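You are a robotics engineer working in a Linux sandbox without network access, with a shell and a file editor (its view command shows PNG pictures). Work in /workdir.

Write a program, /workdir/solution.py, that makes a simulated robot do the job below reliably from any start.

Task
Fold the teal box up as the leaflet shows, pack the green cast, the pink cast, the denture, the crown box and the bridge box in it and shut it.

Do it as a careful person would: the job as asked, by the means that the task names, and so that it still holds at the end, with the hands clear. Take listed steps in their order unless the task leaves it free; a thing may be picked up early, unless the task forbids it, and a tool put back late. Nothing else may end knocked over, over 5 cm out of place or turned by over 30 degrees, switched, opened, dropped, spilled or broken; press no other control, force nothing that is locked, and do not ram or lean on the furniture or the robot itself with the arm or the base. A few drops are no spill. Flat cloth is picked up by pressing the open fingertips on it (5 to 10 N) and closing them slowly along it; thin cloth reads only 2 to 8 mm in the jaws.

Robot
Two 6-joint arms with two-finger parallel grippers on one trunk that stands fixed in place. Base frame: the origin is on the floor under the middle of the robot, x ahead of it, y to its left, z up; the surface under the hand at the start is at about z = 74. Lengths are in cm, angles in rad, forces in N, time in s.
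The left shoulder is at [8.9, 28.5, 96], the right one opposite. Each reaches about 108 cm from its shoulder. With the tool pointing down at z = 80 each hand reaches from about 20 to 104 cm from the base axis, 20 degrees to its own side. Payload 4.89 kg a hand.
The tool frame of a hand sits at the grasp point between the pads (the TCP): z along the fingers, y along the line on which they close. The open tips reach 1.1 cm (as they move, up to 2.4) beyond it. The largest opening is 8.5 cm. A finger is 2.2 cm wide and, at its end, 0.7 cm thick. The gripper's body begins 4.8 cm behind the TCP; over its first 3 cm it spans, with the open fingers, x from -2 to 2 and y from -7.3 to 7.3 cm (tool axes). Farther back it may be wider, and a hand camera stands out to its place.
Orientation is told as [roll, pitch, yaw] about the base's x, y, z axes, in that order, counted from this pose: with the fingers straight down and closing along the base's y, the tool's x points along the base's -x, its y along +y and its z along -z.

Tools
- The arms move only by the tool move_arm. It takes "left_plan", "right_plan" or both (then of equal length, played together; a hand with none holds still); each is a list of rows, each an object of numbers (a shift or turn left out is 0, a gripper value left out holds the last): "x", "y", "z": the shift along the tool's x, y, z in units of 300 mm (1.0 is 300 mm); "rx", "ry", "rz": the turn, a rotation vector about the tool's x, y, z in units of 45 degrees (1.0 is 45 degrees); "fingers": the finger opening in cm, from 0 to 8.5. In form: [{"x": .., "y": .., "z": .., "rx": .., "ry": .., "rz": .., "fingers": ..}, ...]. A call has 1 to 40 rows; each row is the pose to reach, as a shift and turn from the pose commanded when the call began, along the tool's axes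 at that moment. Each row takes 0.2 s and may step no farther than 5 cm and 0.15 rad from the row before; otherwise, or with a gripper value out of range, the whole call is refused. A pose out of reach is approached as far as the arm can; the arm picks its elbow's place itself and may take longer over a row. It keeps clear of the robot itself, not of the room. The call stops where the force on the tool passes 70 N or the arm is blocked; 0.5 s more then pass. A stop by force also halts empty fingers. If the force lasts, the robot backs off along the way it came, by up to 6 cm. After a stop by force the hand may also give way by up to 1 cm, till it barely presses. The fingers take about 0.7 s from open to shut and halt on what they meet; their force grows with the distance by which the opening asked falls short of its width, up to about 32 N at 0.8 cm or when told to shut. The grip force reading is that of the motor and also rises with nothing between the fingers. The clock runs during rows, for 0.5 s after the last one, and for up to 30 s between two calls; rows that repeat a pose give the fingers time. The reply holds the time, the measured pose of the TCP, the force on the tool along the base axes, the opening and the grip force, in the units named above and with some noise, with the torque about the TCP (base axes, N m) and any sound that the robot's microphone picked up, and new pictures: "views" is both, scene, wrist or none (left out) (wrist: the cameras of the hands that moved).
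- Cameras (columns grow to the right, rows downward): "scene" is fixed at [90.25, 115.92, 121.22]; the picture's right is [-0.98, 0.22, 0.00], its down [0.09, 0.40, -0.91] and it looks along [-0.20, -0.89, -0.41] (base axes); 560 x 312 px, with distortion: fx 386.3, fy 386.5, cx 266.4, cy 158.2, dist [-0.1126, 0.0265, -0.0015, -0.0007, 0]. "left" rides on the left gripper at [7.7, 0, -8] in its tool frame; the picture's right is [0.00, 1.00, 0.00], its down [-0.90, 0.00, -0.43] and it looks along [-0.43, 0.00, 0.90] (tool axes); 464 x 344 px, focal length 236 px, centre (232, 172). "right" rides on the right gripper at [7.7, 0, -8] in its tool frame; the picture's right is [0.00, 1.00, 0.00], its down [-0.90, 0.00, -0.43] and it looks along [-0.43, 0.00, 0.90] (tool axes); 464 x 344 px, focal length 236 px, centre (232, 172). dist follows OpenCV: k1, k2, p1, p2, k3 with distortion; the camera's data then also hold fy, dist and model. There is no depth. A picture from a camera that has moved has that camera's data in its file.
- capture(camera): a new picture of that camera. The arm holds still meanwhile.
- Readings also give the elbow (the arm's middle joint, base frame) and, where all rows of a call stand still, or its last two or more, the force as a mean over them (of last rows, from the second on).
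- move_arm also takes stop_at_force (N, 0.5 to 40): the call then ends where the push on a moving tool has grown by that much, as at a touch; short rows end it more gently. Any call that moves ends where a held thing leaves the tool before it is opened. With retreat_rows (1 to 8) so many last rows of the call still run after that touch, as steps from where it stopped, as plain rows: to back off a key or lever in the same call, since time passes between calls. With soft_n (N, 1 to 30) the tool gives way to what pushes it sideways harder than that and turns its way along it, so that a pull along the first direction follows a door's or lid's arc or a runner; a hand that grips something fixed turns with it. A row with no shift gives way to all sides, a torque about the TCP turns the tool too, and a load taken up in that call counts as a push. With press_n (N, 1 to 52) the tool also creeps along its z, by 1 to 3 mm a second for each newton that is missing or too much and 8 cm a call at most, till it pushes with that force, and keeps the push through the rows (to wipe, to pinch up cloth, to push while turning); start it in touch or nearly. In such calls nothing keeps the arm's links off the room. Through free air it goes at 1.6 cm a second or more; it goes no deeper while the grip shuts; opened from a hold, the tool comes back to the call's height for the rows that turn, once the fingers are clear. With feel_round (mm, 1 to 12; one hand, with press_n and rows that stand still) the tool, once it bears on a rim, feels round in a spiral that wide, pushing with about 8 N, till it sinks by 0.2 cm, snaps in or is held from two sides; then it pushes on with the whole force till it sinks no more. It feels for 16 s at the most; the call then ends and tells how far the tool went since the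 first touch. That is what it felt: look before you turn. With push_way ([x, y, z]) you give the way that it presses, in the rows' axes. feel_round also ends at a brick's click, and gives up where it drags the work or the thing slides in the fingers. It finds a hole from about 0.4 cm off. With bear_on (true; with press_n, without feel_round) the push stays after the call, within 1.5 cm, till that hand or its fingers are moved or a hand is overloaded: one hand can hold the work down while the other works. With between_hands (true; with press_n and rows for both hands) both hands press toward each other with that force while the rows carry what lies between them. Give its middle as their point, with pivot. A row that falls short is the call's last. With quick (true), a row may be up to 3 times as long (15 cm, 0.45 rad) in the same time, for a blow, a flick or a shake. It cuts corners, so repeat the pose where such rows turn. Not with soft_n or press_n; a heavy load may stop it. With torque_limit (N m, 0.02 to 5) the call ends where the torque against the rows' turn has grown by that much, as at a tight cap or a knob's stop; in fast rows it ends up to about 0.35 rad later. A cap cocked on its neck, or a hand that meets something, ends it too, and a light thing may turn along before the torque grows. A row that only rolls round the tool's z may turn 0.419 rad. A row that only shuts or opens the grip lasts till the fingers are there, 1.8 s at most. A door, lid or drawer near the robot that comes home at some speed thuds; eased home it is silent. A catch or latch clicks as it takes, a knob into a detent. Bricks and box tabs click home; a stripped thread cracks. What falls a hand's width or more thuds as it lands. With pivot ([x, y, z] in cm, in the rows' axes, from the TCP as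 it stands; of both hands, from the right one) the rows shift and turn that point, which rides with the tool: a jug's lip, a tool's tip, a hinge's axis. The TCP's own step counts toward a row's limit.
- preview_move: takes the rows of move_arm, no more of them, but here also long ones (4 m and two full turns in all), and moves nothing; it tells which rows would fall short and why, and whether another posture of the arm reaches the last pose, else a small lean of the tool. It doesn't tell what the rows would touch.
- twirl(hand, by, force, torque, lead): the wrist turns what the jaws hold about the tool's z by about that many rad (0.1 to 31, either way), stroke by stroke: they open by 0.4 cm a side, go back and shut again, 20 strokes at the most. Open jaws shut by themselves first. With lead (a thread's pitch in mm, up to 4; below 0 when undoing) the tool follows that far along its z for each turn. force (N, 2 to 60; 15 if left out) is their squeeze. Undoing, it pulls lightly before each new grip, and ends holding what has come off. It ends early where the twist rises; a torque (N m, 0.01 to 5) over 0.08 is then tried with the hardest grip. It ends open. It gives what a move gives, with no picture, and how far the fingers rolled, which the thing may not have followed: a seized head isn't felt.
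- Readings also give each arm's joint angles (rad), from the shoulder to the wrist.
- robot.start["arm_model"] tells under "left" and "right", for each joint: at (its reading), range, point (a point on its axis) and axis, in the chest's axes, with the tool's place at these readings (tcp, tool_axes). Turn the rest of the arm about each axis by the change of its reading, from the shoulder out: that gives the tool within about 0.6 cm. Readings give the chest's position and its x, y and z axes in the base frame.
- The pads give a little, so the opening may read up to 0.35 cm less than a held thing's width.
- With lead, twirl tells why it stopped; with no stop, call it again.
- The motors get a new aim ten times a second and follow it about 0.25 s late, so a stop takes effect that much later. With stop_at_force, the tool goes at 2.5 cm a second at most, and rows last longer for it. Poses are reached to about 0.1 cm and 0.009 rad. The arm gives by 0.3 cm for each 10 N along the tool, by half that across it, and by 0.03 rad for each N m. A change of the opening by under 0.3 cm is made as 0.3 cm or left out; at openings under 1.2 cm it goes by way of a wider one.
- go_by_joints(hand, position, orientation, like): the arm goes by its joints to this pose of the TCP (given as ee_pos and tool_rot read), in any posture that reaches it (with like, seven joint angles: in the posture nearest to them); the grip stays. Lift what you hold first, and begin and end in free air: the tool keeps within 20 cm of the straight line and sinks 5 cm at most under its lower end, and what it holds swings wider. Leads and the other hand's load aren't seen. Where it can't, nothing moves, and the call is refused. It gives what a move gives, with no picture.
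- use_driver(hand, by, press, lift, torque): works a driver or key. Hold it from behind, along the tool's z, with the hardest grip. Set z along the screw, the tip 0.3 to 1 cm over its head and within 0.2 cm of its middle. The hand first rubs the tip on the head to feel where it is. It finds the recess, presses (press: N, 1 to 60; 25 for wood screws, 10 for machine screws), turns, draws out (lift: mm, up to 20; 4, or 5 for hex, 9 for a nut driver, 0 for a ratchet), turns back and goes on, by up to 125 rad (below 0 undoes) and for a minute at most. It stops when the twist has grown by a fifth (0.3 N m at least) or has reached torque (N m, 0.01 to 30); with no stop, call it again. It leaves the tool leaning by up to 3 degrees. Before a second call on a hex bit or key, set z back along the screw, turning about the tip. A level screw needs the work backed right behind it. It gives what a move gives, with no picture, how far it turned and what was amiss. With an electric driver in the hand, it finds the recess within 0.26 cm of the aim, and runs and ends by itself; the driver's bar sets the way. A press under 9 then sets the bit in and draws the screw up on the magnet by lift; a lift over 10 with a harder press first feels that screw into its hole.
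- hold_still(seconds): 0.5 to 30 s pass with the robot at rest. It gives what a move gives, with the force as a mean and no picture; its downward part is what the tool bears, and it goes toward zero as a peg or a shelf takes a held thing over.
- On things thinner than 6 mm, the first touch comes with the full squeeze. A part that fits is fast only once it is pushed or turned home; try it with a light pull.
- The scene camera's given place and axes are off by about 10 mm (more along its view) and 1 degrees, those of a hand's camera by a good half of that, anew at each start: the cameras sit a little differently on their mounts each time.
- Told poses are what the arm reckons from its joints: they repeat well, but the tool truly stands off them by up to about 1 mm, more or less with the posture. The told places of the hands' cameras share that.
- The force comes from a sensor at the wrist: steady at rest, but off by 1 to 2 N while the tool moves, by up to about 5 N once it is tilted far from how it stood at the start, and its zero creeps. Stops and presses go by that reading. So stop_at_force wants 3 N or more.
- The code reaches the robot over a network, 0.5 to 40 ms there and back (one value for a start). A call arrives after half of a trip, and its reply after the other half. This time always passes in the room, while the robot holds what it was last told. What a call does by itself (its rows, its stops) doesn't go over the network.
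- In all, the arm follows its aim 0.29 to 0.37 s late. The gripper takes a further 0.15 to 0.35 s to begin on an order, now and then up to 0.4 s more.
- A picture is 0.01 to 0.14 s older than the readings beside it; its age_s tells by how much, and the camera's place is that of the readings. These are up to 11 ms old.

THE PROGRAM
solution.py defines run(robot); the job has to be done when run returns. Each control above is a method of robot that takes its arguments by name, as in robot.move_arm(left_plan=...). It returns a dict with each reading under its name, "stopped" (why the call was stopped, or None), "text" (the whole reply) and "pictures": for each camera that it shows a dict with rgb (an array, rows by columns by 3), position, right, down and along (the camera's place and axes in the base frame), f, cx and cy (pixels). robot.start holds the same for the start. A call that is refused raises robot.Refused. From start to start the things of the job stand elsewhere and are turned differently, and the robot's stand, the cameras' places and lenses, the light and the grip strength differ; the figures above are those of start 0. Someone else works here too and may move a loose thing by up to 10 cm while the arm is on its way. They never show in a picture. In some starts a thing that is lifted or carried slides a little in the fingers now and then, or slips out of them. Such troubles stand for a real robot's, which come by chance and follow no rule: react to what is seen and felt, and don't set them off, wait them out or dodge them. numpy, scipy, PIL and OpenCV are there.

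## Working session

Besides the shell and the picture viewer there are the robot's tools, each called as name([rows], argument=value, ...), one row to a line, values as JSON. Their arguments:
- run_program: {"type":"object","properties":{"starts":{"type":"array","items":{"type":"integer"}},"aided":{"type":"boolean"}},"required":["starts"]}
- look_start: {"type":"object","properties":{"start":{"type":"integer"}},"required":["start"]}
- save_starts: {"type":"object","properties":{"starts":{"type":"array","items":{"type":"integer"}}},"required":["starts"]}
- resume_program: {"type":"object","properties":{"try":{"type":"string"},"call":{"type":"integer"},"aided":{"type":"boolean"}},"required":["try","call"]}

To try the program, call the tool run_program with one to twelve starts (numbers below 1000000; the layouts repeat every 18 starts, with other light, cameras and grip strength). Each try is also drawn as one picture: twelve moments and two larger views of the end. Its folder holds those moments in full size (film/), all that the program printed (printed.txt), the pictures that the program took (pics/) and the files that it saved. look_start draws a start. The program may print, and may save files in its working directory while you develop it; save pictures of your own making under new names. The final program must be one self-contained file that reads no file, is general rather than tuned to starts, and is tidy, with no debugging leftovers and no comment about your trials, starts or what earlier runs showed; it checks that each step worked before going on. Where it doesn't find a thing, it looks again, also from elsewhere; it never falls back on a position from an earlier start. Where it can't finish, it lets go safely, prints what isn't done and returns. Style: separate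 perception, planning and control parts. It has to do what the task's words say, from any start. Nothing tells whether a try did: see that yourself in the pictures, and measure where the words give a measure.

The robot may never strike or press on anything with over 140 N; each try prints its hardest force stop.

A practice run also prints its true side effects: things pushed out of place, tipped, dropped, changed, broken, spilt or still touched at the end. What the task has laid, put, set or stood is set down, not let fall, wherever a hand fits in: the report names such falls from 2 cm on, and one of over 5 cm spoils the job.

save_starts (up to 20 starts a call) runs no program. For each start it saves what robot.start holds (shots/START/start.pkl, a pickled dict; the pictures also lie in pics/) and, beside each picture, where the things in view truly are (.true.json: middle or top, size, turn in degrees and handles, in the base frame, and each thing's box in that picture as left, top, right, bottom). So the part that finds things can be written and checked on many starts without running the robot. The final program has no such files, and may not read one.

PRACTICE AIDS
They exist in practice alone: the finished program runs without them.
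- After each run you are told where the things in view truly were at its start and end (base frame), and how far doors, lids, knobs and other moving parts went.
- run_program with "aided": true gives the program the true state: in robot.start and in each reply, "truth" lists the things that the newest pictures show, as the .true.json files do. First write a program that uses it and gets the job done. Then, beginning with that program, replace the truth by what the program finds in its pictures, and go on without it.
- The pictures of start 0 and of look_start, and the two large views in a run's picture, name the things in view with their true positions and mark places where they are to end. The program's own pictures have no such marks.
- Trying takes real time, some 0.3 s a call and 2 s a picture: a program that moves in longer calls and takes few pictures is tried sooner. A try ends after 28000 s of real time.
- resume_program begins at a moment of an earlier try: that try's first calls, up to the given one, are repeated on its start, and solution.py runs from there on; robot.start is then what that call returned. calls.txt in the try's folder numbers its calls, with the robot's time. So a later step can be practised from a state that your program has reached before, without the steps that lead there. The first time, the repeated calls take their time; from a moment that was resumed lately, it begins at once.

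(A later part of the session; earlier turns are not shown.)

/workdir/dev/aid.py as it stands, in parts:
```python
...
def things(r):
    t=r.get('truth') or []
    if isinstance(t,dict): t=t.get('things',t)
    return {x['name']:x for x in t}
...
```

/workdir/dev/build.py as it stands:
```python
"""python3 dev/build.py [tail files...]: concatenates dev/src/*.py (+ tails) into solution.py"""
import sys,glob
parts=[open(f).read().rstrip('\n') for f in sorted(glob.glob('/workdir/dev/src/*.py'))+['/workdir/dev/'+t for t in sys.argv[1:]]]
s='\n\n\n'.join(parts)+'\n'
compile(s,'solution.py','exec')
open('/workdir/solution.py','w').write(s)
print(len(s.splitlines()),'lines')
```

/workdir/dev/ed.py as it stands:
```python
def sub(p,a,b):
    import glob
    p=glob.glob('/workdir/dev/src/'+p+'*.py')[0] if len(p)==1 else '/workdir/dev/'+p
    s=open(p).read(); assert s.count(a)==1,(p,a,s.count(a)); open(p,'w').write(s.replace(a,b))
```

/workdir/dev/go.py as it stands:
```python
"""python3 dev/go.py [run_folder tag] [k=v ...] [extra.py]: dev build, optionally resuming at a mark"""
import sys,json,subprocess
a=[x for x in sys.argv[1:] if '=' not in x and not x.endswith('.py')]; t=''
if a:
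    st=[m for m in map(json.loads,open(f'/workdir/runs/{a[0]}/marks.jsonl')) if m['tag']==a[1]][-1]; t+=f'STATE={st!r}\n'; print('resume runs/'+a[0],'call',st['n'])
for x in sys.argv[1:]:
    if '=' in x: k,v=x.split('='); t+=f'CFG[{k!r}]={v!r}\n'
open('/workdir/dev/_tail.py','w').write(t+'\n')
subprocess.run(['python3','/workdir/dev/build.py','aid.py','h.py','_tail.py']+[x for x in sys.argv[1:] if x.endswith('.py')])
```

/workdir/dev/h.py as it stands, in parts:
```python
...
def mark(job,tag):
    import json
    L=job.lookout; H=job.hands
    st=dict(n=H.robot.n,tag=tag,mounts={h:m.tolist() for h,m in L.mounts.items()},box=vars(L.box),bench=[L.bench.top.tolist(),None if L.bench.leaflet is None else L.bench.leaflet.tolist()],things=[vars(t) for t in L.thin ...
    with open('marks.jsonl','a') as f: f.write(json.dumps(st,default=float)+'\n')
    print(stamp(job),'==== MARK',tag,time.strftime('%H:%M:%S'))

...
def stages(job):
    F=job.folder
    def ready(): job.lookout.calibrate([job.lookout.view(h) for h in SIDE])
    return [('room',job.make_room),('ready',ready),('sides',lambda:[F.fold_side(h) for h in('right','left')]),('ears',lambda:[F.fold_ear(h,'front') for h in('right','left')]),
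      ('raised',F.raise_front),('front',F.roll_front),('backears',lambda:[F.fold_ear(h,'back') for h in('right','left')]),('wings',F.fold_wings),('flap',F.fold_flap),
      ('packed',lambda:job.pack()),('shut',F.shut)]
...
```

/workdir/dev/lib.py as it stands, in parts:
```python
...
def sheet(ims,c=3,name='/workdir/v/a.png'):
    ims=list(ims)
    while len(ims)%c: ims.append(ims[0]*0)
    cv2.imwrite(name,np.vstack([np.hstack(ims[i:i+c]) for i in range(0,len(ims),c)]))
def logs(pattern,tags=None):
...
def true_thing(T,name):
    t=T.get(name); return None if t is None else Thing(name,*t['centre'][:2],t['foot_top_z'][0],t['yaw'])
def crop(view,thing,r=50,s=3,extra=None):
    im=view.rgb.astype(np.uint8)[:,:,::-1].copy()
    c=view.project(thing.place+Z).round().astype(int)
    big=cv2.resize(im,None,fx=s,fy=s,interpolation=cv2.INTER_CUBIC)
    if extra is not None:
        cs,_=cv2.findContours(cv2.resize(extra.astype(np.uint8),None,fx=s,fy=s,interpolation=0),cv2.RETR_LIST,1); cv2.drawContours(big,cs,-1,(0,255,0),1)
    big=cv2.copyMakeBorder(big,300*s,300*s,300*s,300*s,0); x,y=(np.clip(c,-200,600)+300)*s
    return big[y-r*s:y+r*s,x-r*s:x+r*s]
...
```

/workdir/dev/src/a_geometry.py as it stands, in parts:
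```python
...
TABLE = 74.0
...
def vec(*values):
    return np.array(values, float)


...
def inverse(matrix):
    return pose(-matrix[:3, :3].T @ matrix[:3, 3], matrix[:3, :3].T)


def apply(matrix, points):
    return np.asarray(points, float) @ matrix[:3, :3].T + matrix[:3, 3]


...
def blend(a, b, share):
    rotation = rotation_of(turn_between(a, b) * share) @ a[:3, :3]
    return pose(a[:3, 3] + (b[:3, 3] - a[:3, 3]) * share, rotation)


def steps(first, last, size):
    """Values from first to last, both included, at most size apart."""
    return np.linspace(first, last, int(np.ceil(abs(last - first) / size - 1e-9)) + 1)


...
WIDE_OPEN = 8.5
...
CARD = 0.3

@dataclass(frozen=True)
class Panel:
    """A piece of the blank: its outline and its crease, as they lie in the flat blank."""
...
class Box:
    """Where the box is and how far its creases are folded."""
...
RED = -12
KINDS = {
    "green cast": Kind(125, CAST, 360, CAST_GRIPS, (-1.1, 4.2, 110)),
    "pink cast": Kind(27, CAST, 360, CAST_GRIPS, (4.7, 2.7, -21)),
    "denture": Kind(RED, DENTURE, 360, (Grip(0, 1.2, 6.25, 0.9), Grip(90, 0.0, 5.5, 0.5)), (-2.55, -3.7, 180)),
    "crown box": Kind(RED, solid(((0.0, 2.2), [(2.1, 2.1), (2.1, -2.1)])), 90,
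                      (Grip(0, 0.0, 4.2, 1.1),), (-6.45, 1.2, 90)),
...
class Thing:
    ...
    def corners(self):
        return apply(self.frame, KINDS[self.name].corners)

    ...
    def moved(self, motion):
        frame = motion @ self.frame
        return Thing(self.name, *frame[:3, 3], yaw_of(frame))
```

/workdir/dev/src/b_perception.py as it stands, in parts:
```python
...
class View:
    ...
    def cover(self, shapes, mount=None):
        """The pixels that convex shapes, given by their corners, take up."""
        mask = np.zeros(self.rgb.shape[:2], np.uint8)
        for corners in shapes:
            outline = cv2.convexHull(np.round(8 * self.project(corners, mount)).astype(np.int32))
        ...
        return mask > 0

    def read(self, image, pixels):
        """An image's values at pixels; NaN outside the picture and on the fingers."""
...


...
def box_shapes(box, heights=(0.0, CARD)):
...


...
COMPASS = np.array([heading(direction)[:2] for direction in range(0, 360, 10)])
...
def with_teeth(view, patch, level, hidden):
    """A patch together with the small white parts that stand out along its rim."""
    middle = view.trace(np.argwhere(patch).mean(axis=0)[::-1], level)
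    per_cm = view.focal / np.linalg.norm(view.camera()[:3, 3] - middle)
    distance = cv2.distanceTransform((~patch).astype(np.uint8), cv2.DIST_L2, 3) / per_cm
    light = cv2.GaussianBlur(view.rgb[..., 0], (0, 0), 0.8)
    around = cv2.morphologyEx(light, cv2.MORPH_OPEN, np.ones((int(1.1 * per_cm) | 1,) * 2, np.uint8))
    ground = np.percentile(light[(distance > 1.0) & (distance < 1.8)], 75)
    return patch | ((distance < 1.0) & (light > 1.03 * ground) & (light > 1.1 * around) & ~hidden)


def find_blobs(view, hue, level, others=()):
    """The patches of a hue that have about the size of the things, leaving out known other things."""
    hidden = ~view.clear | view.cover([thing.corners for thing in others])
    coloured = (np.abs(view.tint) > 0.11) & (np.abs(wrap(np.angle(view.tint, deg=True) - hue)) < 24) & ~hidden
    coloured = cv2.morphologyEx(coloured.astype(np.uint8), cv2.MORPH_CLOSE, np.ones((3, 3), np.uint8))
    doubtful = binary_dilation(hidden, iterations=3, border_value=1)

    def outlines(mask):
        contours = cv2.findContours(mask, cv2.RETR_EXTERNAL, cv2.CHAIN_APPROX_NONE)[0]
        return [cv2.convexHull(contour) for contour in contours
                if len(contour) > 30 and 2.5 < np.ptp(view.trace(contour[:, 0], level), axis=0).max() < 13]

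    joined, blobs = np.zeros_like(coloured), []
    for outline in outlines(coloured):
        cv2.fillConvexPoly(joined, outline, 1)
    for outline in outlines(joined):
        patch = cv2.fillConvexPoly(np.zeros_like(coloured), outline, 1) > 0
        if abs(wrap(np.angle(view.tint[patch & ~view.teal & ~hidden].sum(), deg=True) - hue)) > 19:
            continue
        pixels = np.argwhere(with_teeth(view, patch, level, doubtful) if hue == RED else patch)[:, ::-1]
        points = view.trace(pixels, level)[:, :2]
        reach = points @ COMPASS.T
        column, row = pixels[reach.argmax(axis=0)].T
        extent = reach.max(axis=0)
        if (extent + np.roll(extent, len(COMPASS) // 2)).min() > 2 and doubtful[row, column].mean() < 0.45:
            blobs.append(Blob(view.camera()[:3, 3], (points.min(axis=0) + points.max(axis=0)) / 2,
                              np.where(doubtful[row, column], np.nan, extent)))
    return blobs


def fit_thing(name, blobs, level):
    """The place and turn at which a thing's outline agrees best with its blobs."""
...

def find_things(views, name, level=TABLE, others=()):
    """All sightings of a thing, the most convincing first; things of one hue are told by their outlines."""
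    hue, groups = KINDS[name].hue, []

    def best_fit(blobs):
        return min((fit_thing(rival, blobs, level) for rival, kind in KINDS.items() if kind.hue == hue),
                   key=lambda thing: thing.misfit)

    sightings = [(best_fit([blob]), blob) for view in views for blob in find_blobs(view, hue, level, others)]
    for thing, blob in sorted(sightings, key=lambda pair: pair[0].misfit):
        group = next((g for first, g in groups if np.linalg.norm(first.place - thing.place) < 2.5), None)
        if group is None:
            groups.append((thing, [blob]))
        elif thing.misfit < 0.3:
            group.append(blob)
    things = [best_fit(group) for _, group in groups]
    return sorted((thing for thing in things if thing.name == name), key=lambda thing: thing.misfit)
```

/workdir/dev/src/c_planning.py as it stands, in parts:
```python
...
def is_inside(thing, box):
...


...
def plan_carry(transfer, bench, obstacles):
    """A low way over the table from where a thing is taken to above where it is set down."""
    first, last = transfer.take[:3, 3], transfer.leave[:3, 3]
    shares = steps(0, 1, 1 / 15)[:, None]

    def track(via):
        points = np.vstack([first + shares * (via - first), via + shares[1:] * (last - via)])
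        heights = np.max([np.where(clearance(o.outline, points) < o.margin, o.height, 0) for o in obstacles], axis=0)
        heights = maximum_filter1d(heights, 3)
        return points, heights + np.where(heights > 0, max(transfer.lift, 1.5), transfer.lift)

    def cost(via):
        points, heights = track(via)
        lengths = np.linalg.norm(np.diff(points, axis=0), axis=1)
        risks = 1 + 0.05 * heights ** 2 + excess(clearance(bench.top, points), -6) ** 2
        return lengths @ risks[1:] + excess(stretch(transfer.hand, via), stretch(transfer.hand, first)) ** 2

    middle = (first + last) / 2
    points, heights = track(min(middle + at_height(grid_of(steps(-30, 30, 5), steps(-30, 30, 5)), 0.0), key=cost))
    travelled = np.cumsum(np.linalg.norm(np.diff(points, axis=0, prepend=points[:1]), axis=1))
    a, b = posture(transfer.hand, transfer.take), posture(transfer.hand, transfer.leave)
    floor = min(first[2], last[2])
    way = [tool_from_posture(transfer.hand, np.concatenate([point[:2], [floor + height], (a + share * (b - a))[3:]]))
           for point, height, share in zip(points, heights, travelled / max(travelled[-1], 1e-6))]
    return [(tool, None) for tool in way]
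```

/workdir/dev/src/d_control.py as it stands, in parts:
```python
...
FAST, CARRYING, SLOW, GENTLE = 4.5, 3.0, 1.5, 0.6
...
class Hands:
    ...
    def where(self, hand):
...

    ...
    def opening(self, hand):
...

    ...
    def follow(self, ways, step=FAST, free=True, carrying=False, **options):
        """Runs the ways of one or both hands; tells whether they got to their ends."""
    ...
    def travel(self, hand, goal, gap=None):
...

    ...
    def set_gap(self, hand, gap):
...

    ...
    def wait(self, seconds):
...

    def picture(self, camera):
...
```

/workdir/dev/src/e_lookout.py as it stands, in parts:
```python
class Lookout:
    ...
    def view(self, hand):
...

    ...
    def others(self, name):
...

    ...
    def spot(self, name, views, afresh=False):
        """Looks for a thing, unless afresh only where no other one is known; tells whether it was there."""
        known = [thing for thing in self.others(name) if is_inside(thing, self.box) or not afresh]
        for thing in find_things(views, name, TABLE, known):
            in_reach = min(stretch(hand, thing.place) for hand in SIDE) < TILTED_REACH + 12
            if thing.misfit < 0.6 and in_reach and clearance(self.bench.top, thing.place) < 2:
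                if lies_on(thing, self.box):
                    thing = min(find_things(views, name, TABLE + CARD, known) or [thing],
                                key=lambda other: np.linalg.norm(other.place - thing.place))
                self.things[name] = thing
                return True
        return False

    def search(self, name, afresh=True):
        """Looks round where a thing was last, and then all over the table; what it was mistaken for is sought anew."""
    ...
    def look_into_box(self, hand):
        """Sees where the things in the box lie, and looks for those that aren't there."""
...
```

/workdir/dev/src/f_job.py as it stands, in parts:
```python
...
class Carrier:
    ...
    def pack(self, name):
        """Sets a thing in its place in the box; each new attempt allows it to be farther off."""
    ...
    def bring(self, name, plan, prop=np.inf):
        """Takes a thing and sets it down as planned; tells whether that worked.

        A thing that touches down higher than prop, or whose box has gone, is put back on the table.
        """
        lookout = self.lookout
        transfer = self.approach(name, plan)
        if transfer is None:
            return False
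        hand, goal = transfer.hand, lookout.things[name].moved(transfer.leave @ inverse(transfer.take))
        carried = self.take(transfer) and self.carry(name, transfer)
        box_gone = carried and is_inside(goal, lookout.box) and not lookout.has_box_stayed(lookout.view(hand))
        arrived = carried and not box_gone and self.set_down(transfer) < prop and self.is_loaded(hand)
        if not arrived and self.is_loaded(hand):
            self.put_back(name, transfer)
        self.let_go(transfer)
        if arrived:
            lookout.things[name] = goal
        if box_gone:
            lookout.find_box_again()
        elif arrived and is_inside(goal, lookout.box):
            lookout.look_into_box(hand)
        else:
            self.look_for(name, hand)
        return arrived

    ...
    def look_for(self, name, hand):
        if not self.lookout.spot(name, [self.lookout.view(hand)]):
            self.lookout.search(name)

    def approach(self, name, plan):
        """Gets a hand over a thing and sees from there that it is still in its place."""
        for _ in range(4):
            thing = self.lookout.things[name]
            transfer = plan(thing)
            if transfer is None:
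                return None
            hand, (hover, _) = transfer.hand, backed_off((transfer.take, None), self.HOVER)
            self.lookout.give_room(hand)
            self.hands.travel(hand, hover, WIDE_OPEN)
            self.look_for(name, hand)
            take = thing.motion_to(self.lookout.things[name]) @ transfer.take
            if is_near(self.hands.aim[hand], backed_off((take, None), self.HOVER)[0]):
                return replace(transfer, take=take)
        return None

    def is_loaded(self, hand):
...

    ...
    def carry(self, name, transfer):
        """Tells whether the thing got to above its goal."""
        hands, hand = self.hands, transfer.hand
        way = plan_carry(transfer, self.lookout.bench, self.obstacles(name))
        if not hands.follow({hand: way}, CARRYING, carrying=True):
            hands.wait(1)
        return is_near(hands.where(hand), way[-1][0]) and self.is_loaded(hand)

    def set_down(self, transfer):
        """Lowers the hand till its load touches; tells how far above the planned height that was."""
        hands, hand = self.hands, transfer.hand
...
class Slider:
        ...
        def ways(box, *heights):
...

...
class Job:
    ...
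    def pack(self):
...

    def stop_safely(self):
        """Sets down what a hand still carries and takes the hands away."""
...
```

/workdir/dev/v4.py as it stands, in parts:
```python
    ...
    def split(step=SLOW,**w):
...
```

View /workdir/v/a.png

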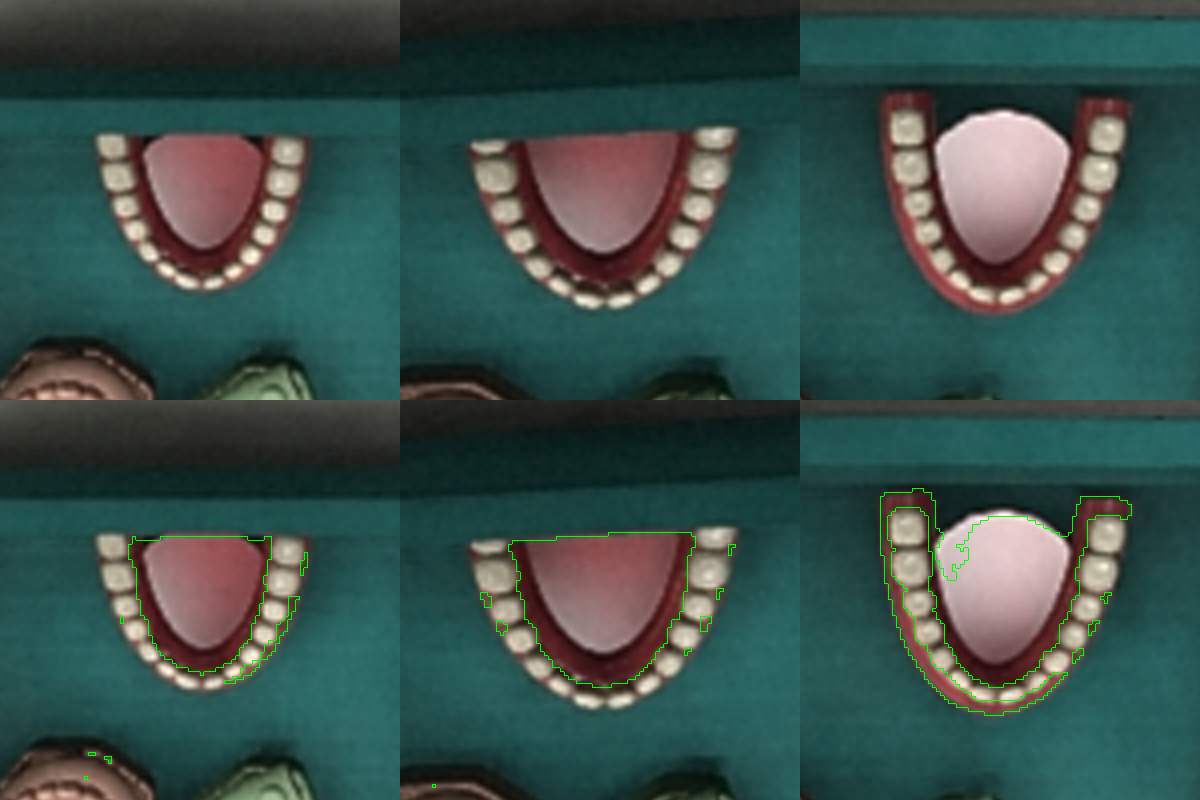

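```bash
cd /workdir/dev && cat > w4.py <<'E'
exec(open('/workdir/dev/lib.py').read())
D=[d for d in logs('057_start121',['spot']) if d['name']=='denture'][-1:]
ims=[]
for d in D:
    v=d['V'][0]; t=true_thing(d['T'],'denture'); oth=[true_thing(d['T'],n) for n in KINDS if n!='denture' and n in d['T']]
    W=with_teeth; M=[]
    def with_teeth(view,patch,level,hidden):
        r=W(view,patch,level,hidden); M.append((patch,r,hidden)); return r
    B=find_blobs(v,RED,TABLE+CARD,oth)
    for b in B: print(b.extent-(t.corners[:,:2]@COMPASS.T).max(0)); print(fit_thing('denture',[b],TABLE+CARD),t)
    for m in M[:1]: ims+=[crop(v,t,50,4,x) for x in m]
sheet(ims,3)
E
python3 w4.py; cat w8.py
```

```text
[ 1.23  1.12  0.99  1.18  1.23  1.14  1.02  0.84  0.41  0.21  0.06  0.15  0.17  0.17  0.16  0.07 -0.03 -0.13 -0.08  0.09  0.26  0.43  0.03 -0.33 -0.33 -0.31 -0.27 -0.2  -0.12 -0.    0.02  0.38  0.78  0.83  0.91  1.09]
Thing(name='denture', x=np.float64(49.78816590012559), y=np.float64(-1.66495912295282), z=74.3, yaw=np.float64(7.5), misfit=np.float64(0.2374366062077586)) Thing(name='denture', x=49.7, y=-0.8, z=74.3, yaw=125.0, misfit=0.0)
exec(open('/workdir/dev/lib.py').read())
E={}; bad=0
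for d in logs(sys.argv[1]+'*',['calib','spot']):
    if d['tag']=='calib' and len(d['V'])<5: continue
    for n in ([d['name']] if d['tag']=='spot' else KINDS):
        t=true_thing(d['T'],n)
        if t is None or (d['tag']=='spot' and hash((d['run'],t.x))%3): continue
        oth=[true_thing(d['T'],m) for m in KINDS if m!=n and m in d['T']] if d['tag']=='spot' else []
        F=[f for f in find_things(d['V'],n,t.z,oth) if f.x<122 and f.y<75 and f.misfit<.6]
        if not F or np.linalg.norm(F[0].place-t.place)>1: print('BAD',d['run'],d['tag'],n,F[:1]); continue
        e=inverse(t.frame)@F[0].frame; E.setdefault((d['tag'],n),[]).append([e[0,3],e[1,3],wrap(yaw_of(e),KINDS[n].symmetry),F[0].misfit])
for k in sorted(E): e=np.array(E[k]); print(k,len(e),'mean',e.mean(0),'sd',e.std(0),'max',np.abs(e).max(0))
```

View /workdir/v/a.png

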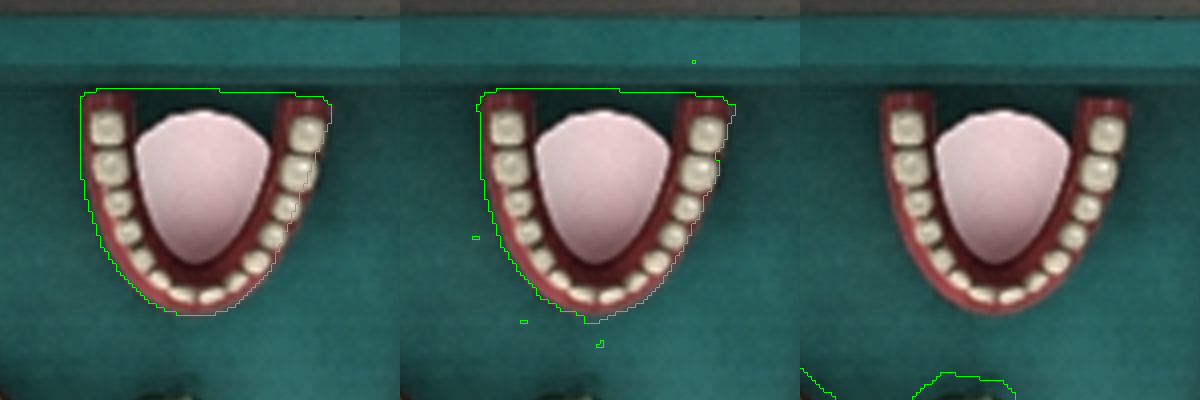

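```bash
cd /workdir/dev && python3 w8.py 057 | cut -c1-200; python3 - <<'E'
exec(open('ed.py').read())
sub('b','''    return patch | ((distance < 1.0) & (light > 1.03 * ground) & (light > 1.1 * around) & ~hidden)
''','''    teeth = (distance < 1.0) & (light > 1.03 * ground) & (light > 1.1 * around + 3) & ~hidden & ~view.teal
    return patch | teeth
''')
sub('b','''def find_blobs(view, hue, level, others=()):
    """The patches of a hue that have about the size of the things, leaving out known other things."""
    hidden = ~view.clear | view.cover([thing.corners for thing in others])
''','''def find_blobs(view, hue, level, screens):
    """The patches of a hue that have about the size of the things, leaving out some shapes that screen them."""
    hidden = ~view.clear | view.cover(screens)
''')
sub('b','def find_things(views, name, level=TABLE, others=()):','def find_things(views, name, level, screens):')
sub('b','find_blobs(view, hue, level, others)]','find_blobs(view, hue, level, screens)]')
sub('b','''@dataclass
class Edges:''','''def raised_shapes(box):
    """The parts of the box that stand higher than the things."""
    least = vec(-np.inf, -np.inf, TABLE + 2.8)
    return [np.maximum(shape, least) for shape in box_shapes(box) if shape[:, 2].max() > least[2]]


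@dataclass
class Edges:''')
sub('e','''        known = [thing for thing in self.others(name) if is_inside(thing, self.box) or not afresh]
''','''        known = raised_shapes(self.box) + [thing.corners for thing in self.others(name)
                                           if is_inside(thing, self.box) or not afresh]
''')
sub('w8.py','''oth=[true_thing(d['T'],m) for m in KINDS if m!=n and m in d['T']] if d['tag']=='spot' else []''','''oth=[true_thing(d['T'],m).corners for m in KINDS if m!=n and m in d['T']]+raised_shapes(Box(**d['box'])) if d['tag']=='spot' else []''')
sub('w8.py',"hash((d['run'],t.x))%3","int(t.x*10)%3 and t.z<74.1")
sub('w8.py',"E.setdefault((d['tag'],n),[])","E.setdefault((d['tag']+('_in' if t.z>74.1 else ''),n),[])")
E
python3 w8.py 057 | cut -c1-200
```

```text
('calib', 'bridge box') 12 mean [ 0.01 -0.    0.33  0.16] sd [0.06 0.07 1.77 0.02] max [0.13 0.13 4.   0.21]
('calib', 'crown box') 12 mean [ 0.02  0.01 -0.08  0.15] sd [0.07 0.08 1.79 0.03] max [0.14 0.18 4.   0.23]
('calib', 'denture') 12 mean [-0.01 -0.04  0.54  0.17] sd [0.07 0.07 1.03 0.04] max [0.12 0.15 2.5  0.24]
('calib', 'green cast') 12 mean [ 0.07 -0.16 -0.21  0.27] sd [0.19 0.18 1.66 0.07] max [0.47 0.63 3.   0.46]
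('calib', 'pink cast') 12 mean [-0.04 -0.15 -0.46  0.28] sd [0.25 0.17 2.31 0.06] max [0.55 0.34 4.   0.46]
('spot', 'bridge box') 8 mean [-0.09  0.05 -0.19  0.1 ] sd [0.08 0.06 0.86 0.02] max [0.21 0.16 2.   0.13]
('spot', 'crown box') 19 mean [ 0.02 -0.02  0.26  0.08] sd [0.09 0.09 1.25 0.01] max [0.18 0.19 2.5  0.1 ]
('spot', 'denture') 23 mean [-0.08 -0.15 -0.65  0.12] sd [0.14 0.17 2.42 0.07] max [ 0.38  0.46 10.5   0.25]
('spot', 'green cast') 37 mean [-0.03 -0.01 -0.95  0.07] sd [0.14 0.11 1.2  0.01] max [0.44 0.4  4.   0.1 ]
('spot', 'pink cast') 30 mean [-0.05  0.01  0.1   0.07] sd [0.2  0.15 0.83 0.01] max [0.52 0.38 2.   0.1 ]
BAD 057_start124 spot denture []
('calib', 'bridge box') 12 mean [ 0.01 -0.    0.33  0.16] sd [0.06 0.07 1.77 0.02] max [0.13 0.13 4.   0.21]
('calib', 'crown box') 12 mean [ 0.02  0.01 -0.08  0.15] sd [0.07 0.08 1.79 0.03] max [0.14 0.18 4.   0.23]
('calib', 'denture') 12 mean [-0.01 -0.04  0.54  0.18] sd [0.07 0.07 1.03 0.04] max [0.13 0.15 2.5  0.25]
('calib', 'green cast') 12 mean [ 0.07 -0.16 -0.21  0.27] sd [0.19 0.18 1.66 0.07] max [0.47 0.63 3.   0.46]
('calib', 'pink cast') 12 mean [-0.04 -0.15 -0.46  0.28] sd [0.25 0.17 2.31 0.06] max [0.55 0.34 4.   0.46]
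('spot', 'bridge box') 17 mean [-0.04 -0.   -0.15  0.1 ] sd [0.06 0.05 1.01 0.01] max [0.15 0.13 2.   0.13]
('spot', 'crown box') 8 mean [ 0.04 -0.02  0.06  0.09] sd [0.05 0.08 1.04 0.01] max [0.11 0.17 1.5  0.1 ]
('spot', 'denture') 7 mean [-0.   -0.03  0.14  0.07] sd [0.07 0.11 0.79 0.03] max [0.12 0.21 1.   0.13]
('spot', 'green cast') 12 mean [ 0.01  0.03 -0.42  0.07] sd [0.1  0.08 0.57 0.  ] max [0.16 0.13 1.   0.07]
('spot', 'pink cast') 20 mean [-0.06  0.02  0.57  0.07] sd [0.19 0.14 0.91 0.  ] max [0.52 0.35 2.   0.07]
('spot_in', 'bridge box') 11 mean [-0.02  0.02 -0.23  0.09] sd [0.11 0.07 1.09 0.01] max [0.21 0.16 2.   0.11]
('spot_in', 'crown box') 22 mean [ 0.01 -0.04  0.61  0.08] sd [0.12 0.11 1.   0.02] max [0.23 0.26 2.5  0.12]
('spot_in', 'denture') 41 mean [-0.04 -0.14  0.15  0.07] sd [0.08 0.18 0.86 0.05] max [0.2  0.95 1.5  0.34]
('spot_in', 'green cast') 65 mean [ 0.07  0.01 -1.67  0.08] sd [0.11 0.07 1.28 0.01] max [0.3  0.15 4.   0.11]
('spot_in', 'pink cast') 49 mean [ 0.03  0.14 -0.11  0.08] sd [0.12 0.09 0.78 0.02] max [0.33 0.34 2.   0.14]
```

```bash
cd /workdir/dev && cat > w4.py <<'E'
exec(open('/workdir/dev/lib.py').read())
ims=[]
for d in logs('057*',['spot']):
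    if d['name']!='denture': continue
    v=d['V'][0]; t=true_thing(d['T'],'denture')
    if t is None: continue
    oth=[true_thing(d['T'],n).corners for n in KINDS if n!='denture' and n in d['T']]+raised_shapes(Box(**d['box']))
    F=[f for f in find_things([v],'denture',t.z,oth) if np.linalg.norm(f.place-t.place)<3]
    if F and F[0].misfit<.15 and np.linalg.norm(F[0].place-t.place)<.35: continue
    print(d['run'],t,F[:1]); ims.append(crop(v,t,50,3,v.cover(oth)))
sheet(ims,4)
E
python3 w4.py | sed 's/np.float64//g' | cut -c1-260
```

```text
057_start121 Thing(name='denture', x=51.2, y=-2.9, z=74.3, yaw=124.0, misfit=0.0) [Thing(name='denture', x=(51.78053653737614), y=(-2.4858335541844876), z=74.3, yaw=(124.5), misfit=(0.23299869909748713))]
057_start121 Thing(name='denture', x=51.2, y=-2.9, z=74.3, yaw=124.0, misfit=0.0) [Thing(name='denture', x=(51.999809378407065), y=(-2.3821163836046124), z=74.3, yaw=(123.0), misfit=(0.34014277527166725))]
057_start124 Thing(name='denture', x=48.0, y=4.2, z=74.3, yaw=118.0, misfit=0.0) []
```

View /workdir/v/a.png

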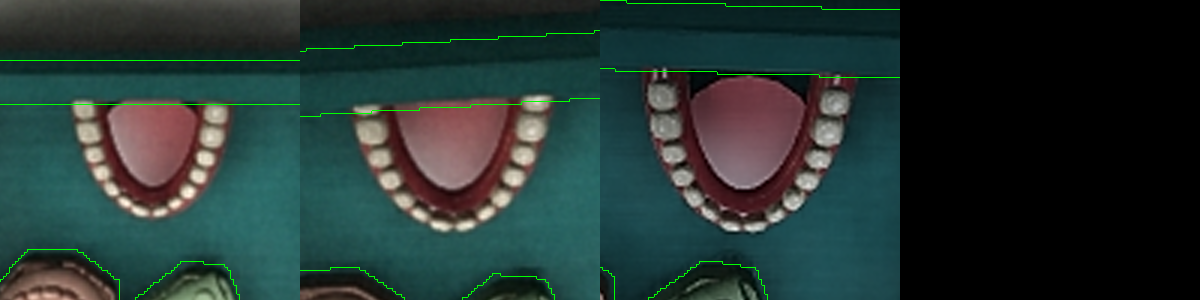

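```bash
cd /workdir/dev && python3 - <<'E'
exec(open('ed.py').read())
sub('f','''        if not self.lookout.spot(name, [self.lookout.view(hand)]):
            self.lookout.search(name)

''','''        lookout = self.lookout
        if not lookout.spot(name, [lookout.view(hand)]):
            lookout.search(name)
        if is_inside(lookout.things[name], lookout.box):
            lookout.look_into_box(hand)

''')
sub('f','''            self.hands.travel(hand, hover, WIDE_OPEN)
            self.look_for(name, hand)
''','''            self.hands.travel(hand, hover, WIDE_OPEN)
            if not is_inside(thing, self.lookout.box):
                self.look_for(name, hand)
''')
sub('f','''        if not hands.follow({hand: way}, CARRYING, carrying=True):
            hands.wait(1)
''','''        if not hands.follow({hand: way}, CARRYING, carrying=True):
            hands.wait(1)
        if not self.is_loaded(hand):
            thing = self.lookout.things[name]
            self.lookout.things[name] = replace(thing.moved(hands.where(hand) @ inverse(transfer.take)), z=TABLE)
''')
sub('c','''    shares = steps(0, 1, 1 / 15)[:, None]

    def track(via):
        points = np.vstack([first + shares * (via - first), via + shares[1:] * (last - via)])
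''','''
    def track(via):
        points = np.vstack([np.linspace(a, b, 1 + int(np.linalg.norm(b - a) / 2.5), endpoint=False)
                            for a, b in ((first, via), (via, last))] + [last])
''')
E
cat > v5.py <<'E'
# drop practice: the first carry of each thing into the box lets go near the wall
import random
def main(job,tag):
    C=job.carrier; H=job.hands; L=job.lookout; old=C.carry; done=set(); follow=H.follow
    def carry(name,tr):
        if name in done or not is_inside(L.things[name].moved(tr.leave@inverse(tr.take)),L.box) or name not in CFG.get('who',name): return old(name,tr)
        done.add(name); d=random.uniform(*map(float,CFG.get('d','-2,2').split(',')))
        def cut(ways,step=FAST,**o):
            H.follow=follow; way=ways['right']; off=inverse(tr.take)@L.things[name].frame
            P=[blend(a[0],b[0],s) for a,b in zip(way,way[1:]) for s in np.arange(0,1,.05)]
            q=np.array([(inverse(L.box.frame)@p@off)[:2,3] for p in P]); out=np.max(np.abs(q)-(9.5,7.8),axis=1); k=int(np.argmax(out<d)) if out.min()<d else len(P)-1
            follow({'right':way[:k//20+1]+[(P[k],None)]},step,**o); H.set_gap('right',H.opening('right')+1.5); H.wait(1); H.set_gap('right',0.0); H.picture('right')
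            t=things(H.robot.last).get(name); print('DROP',name,f'd {d:.1f} at',q[k],'->',t and (apply(inverse(L.box.frame),t['centre']),t['tilt'])); return False
        H.follow=cut; return old(name,tr)
    C.carry=carry
    S=stages(job); names=[n for n,_ in S]
    for n,f in S[names.index(tag)+1 if tag else 0:names.index('flap')+1]: f(); mark(job,n)
    for name in KINDS:
        try: C.pack(name)
        except Failure as e: print('Trouble PACK',name,e); job.stop_safely()
        mark(job,'p'+name[:2])
E
cd .. && python3 dev/go.py v5.py
```

```text
2454 lines
```

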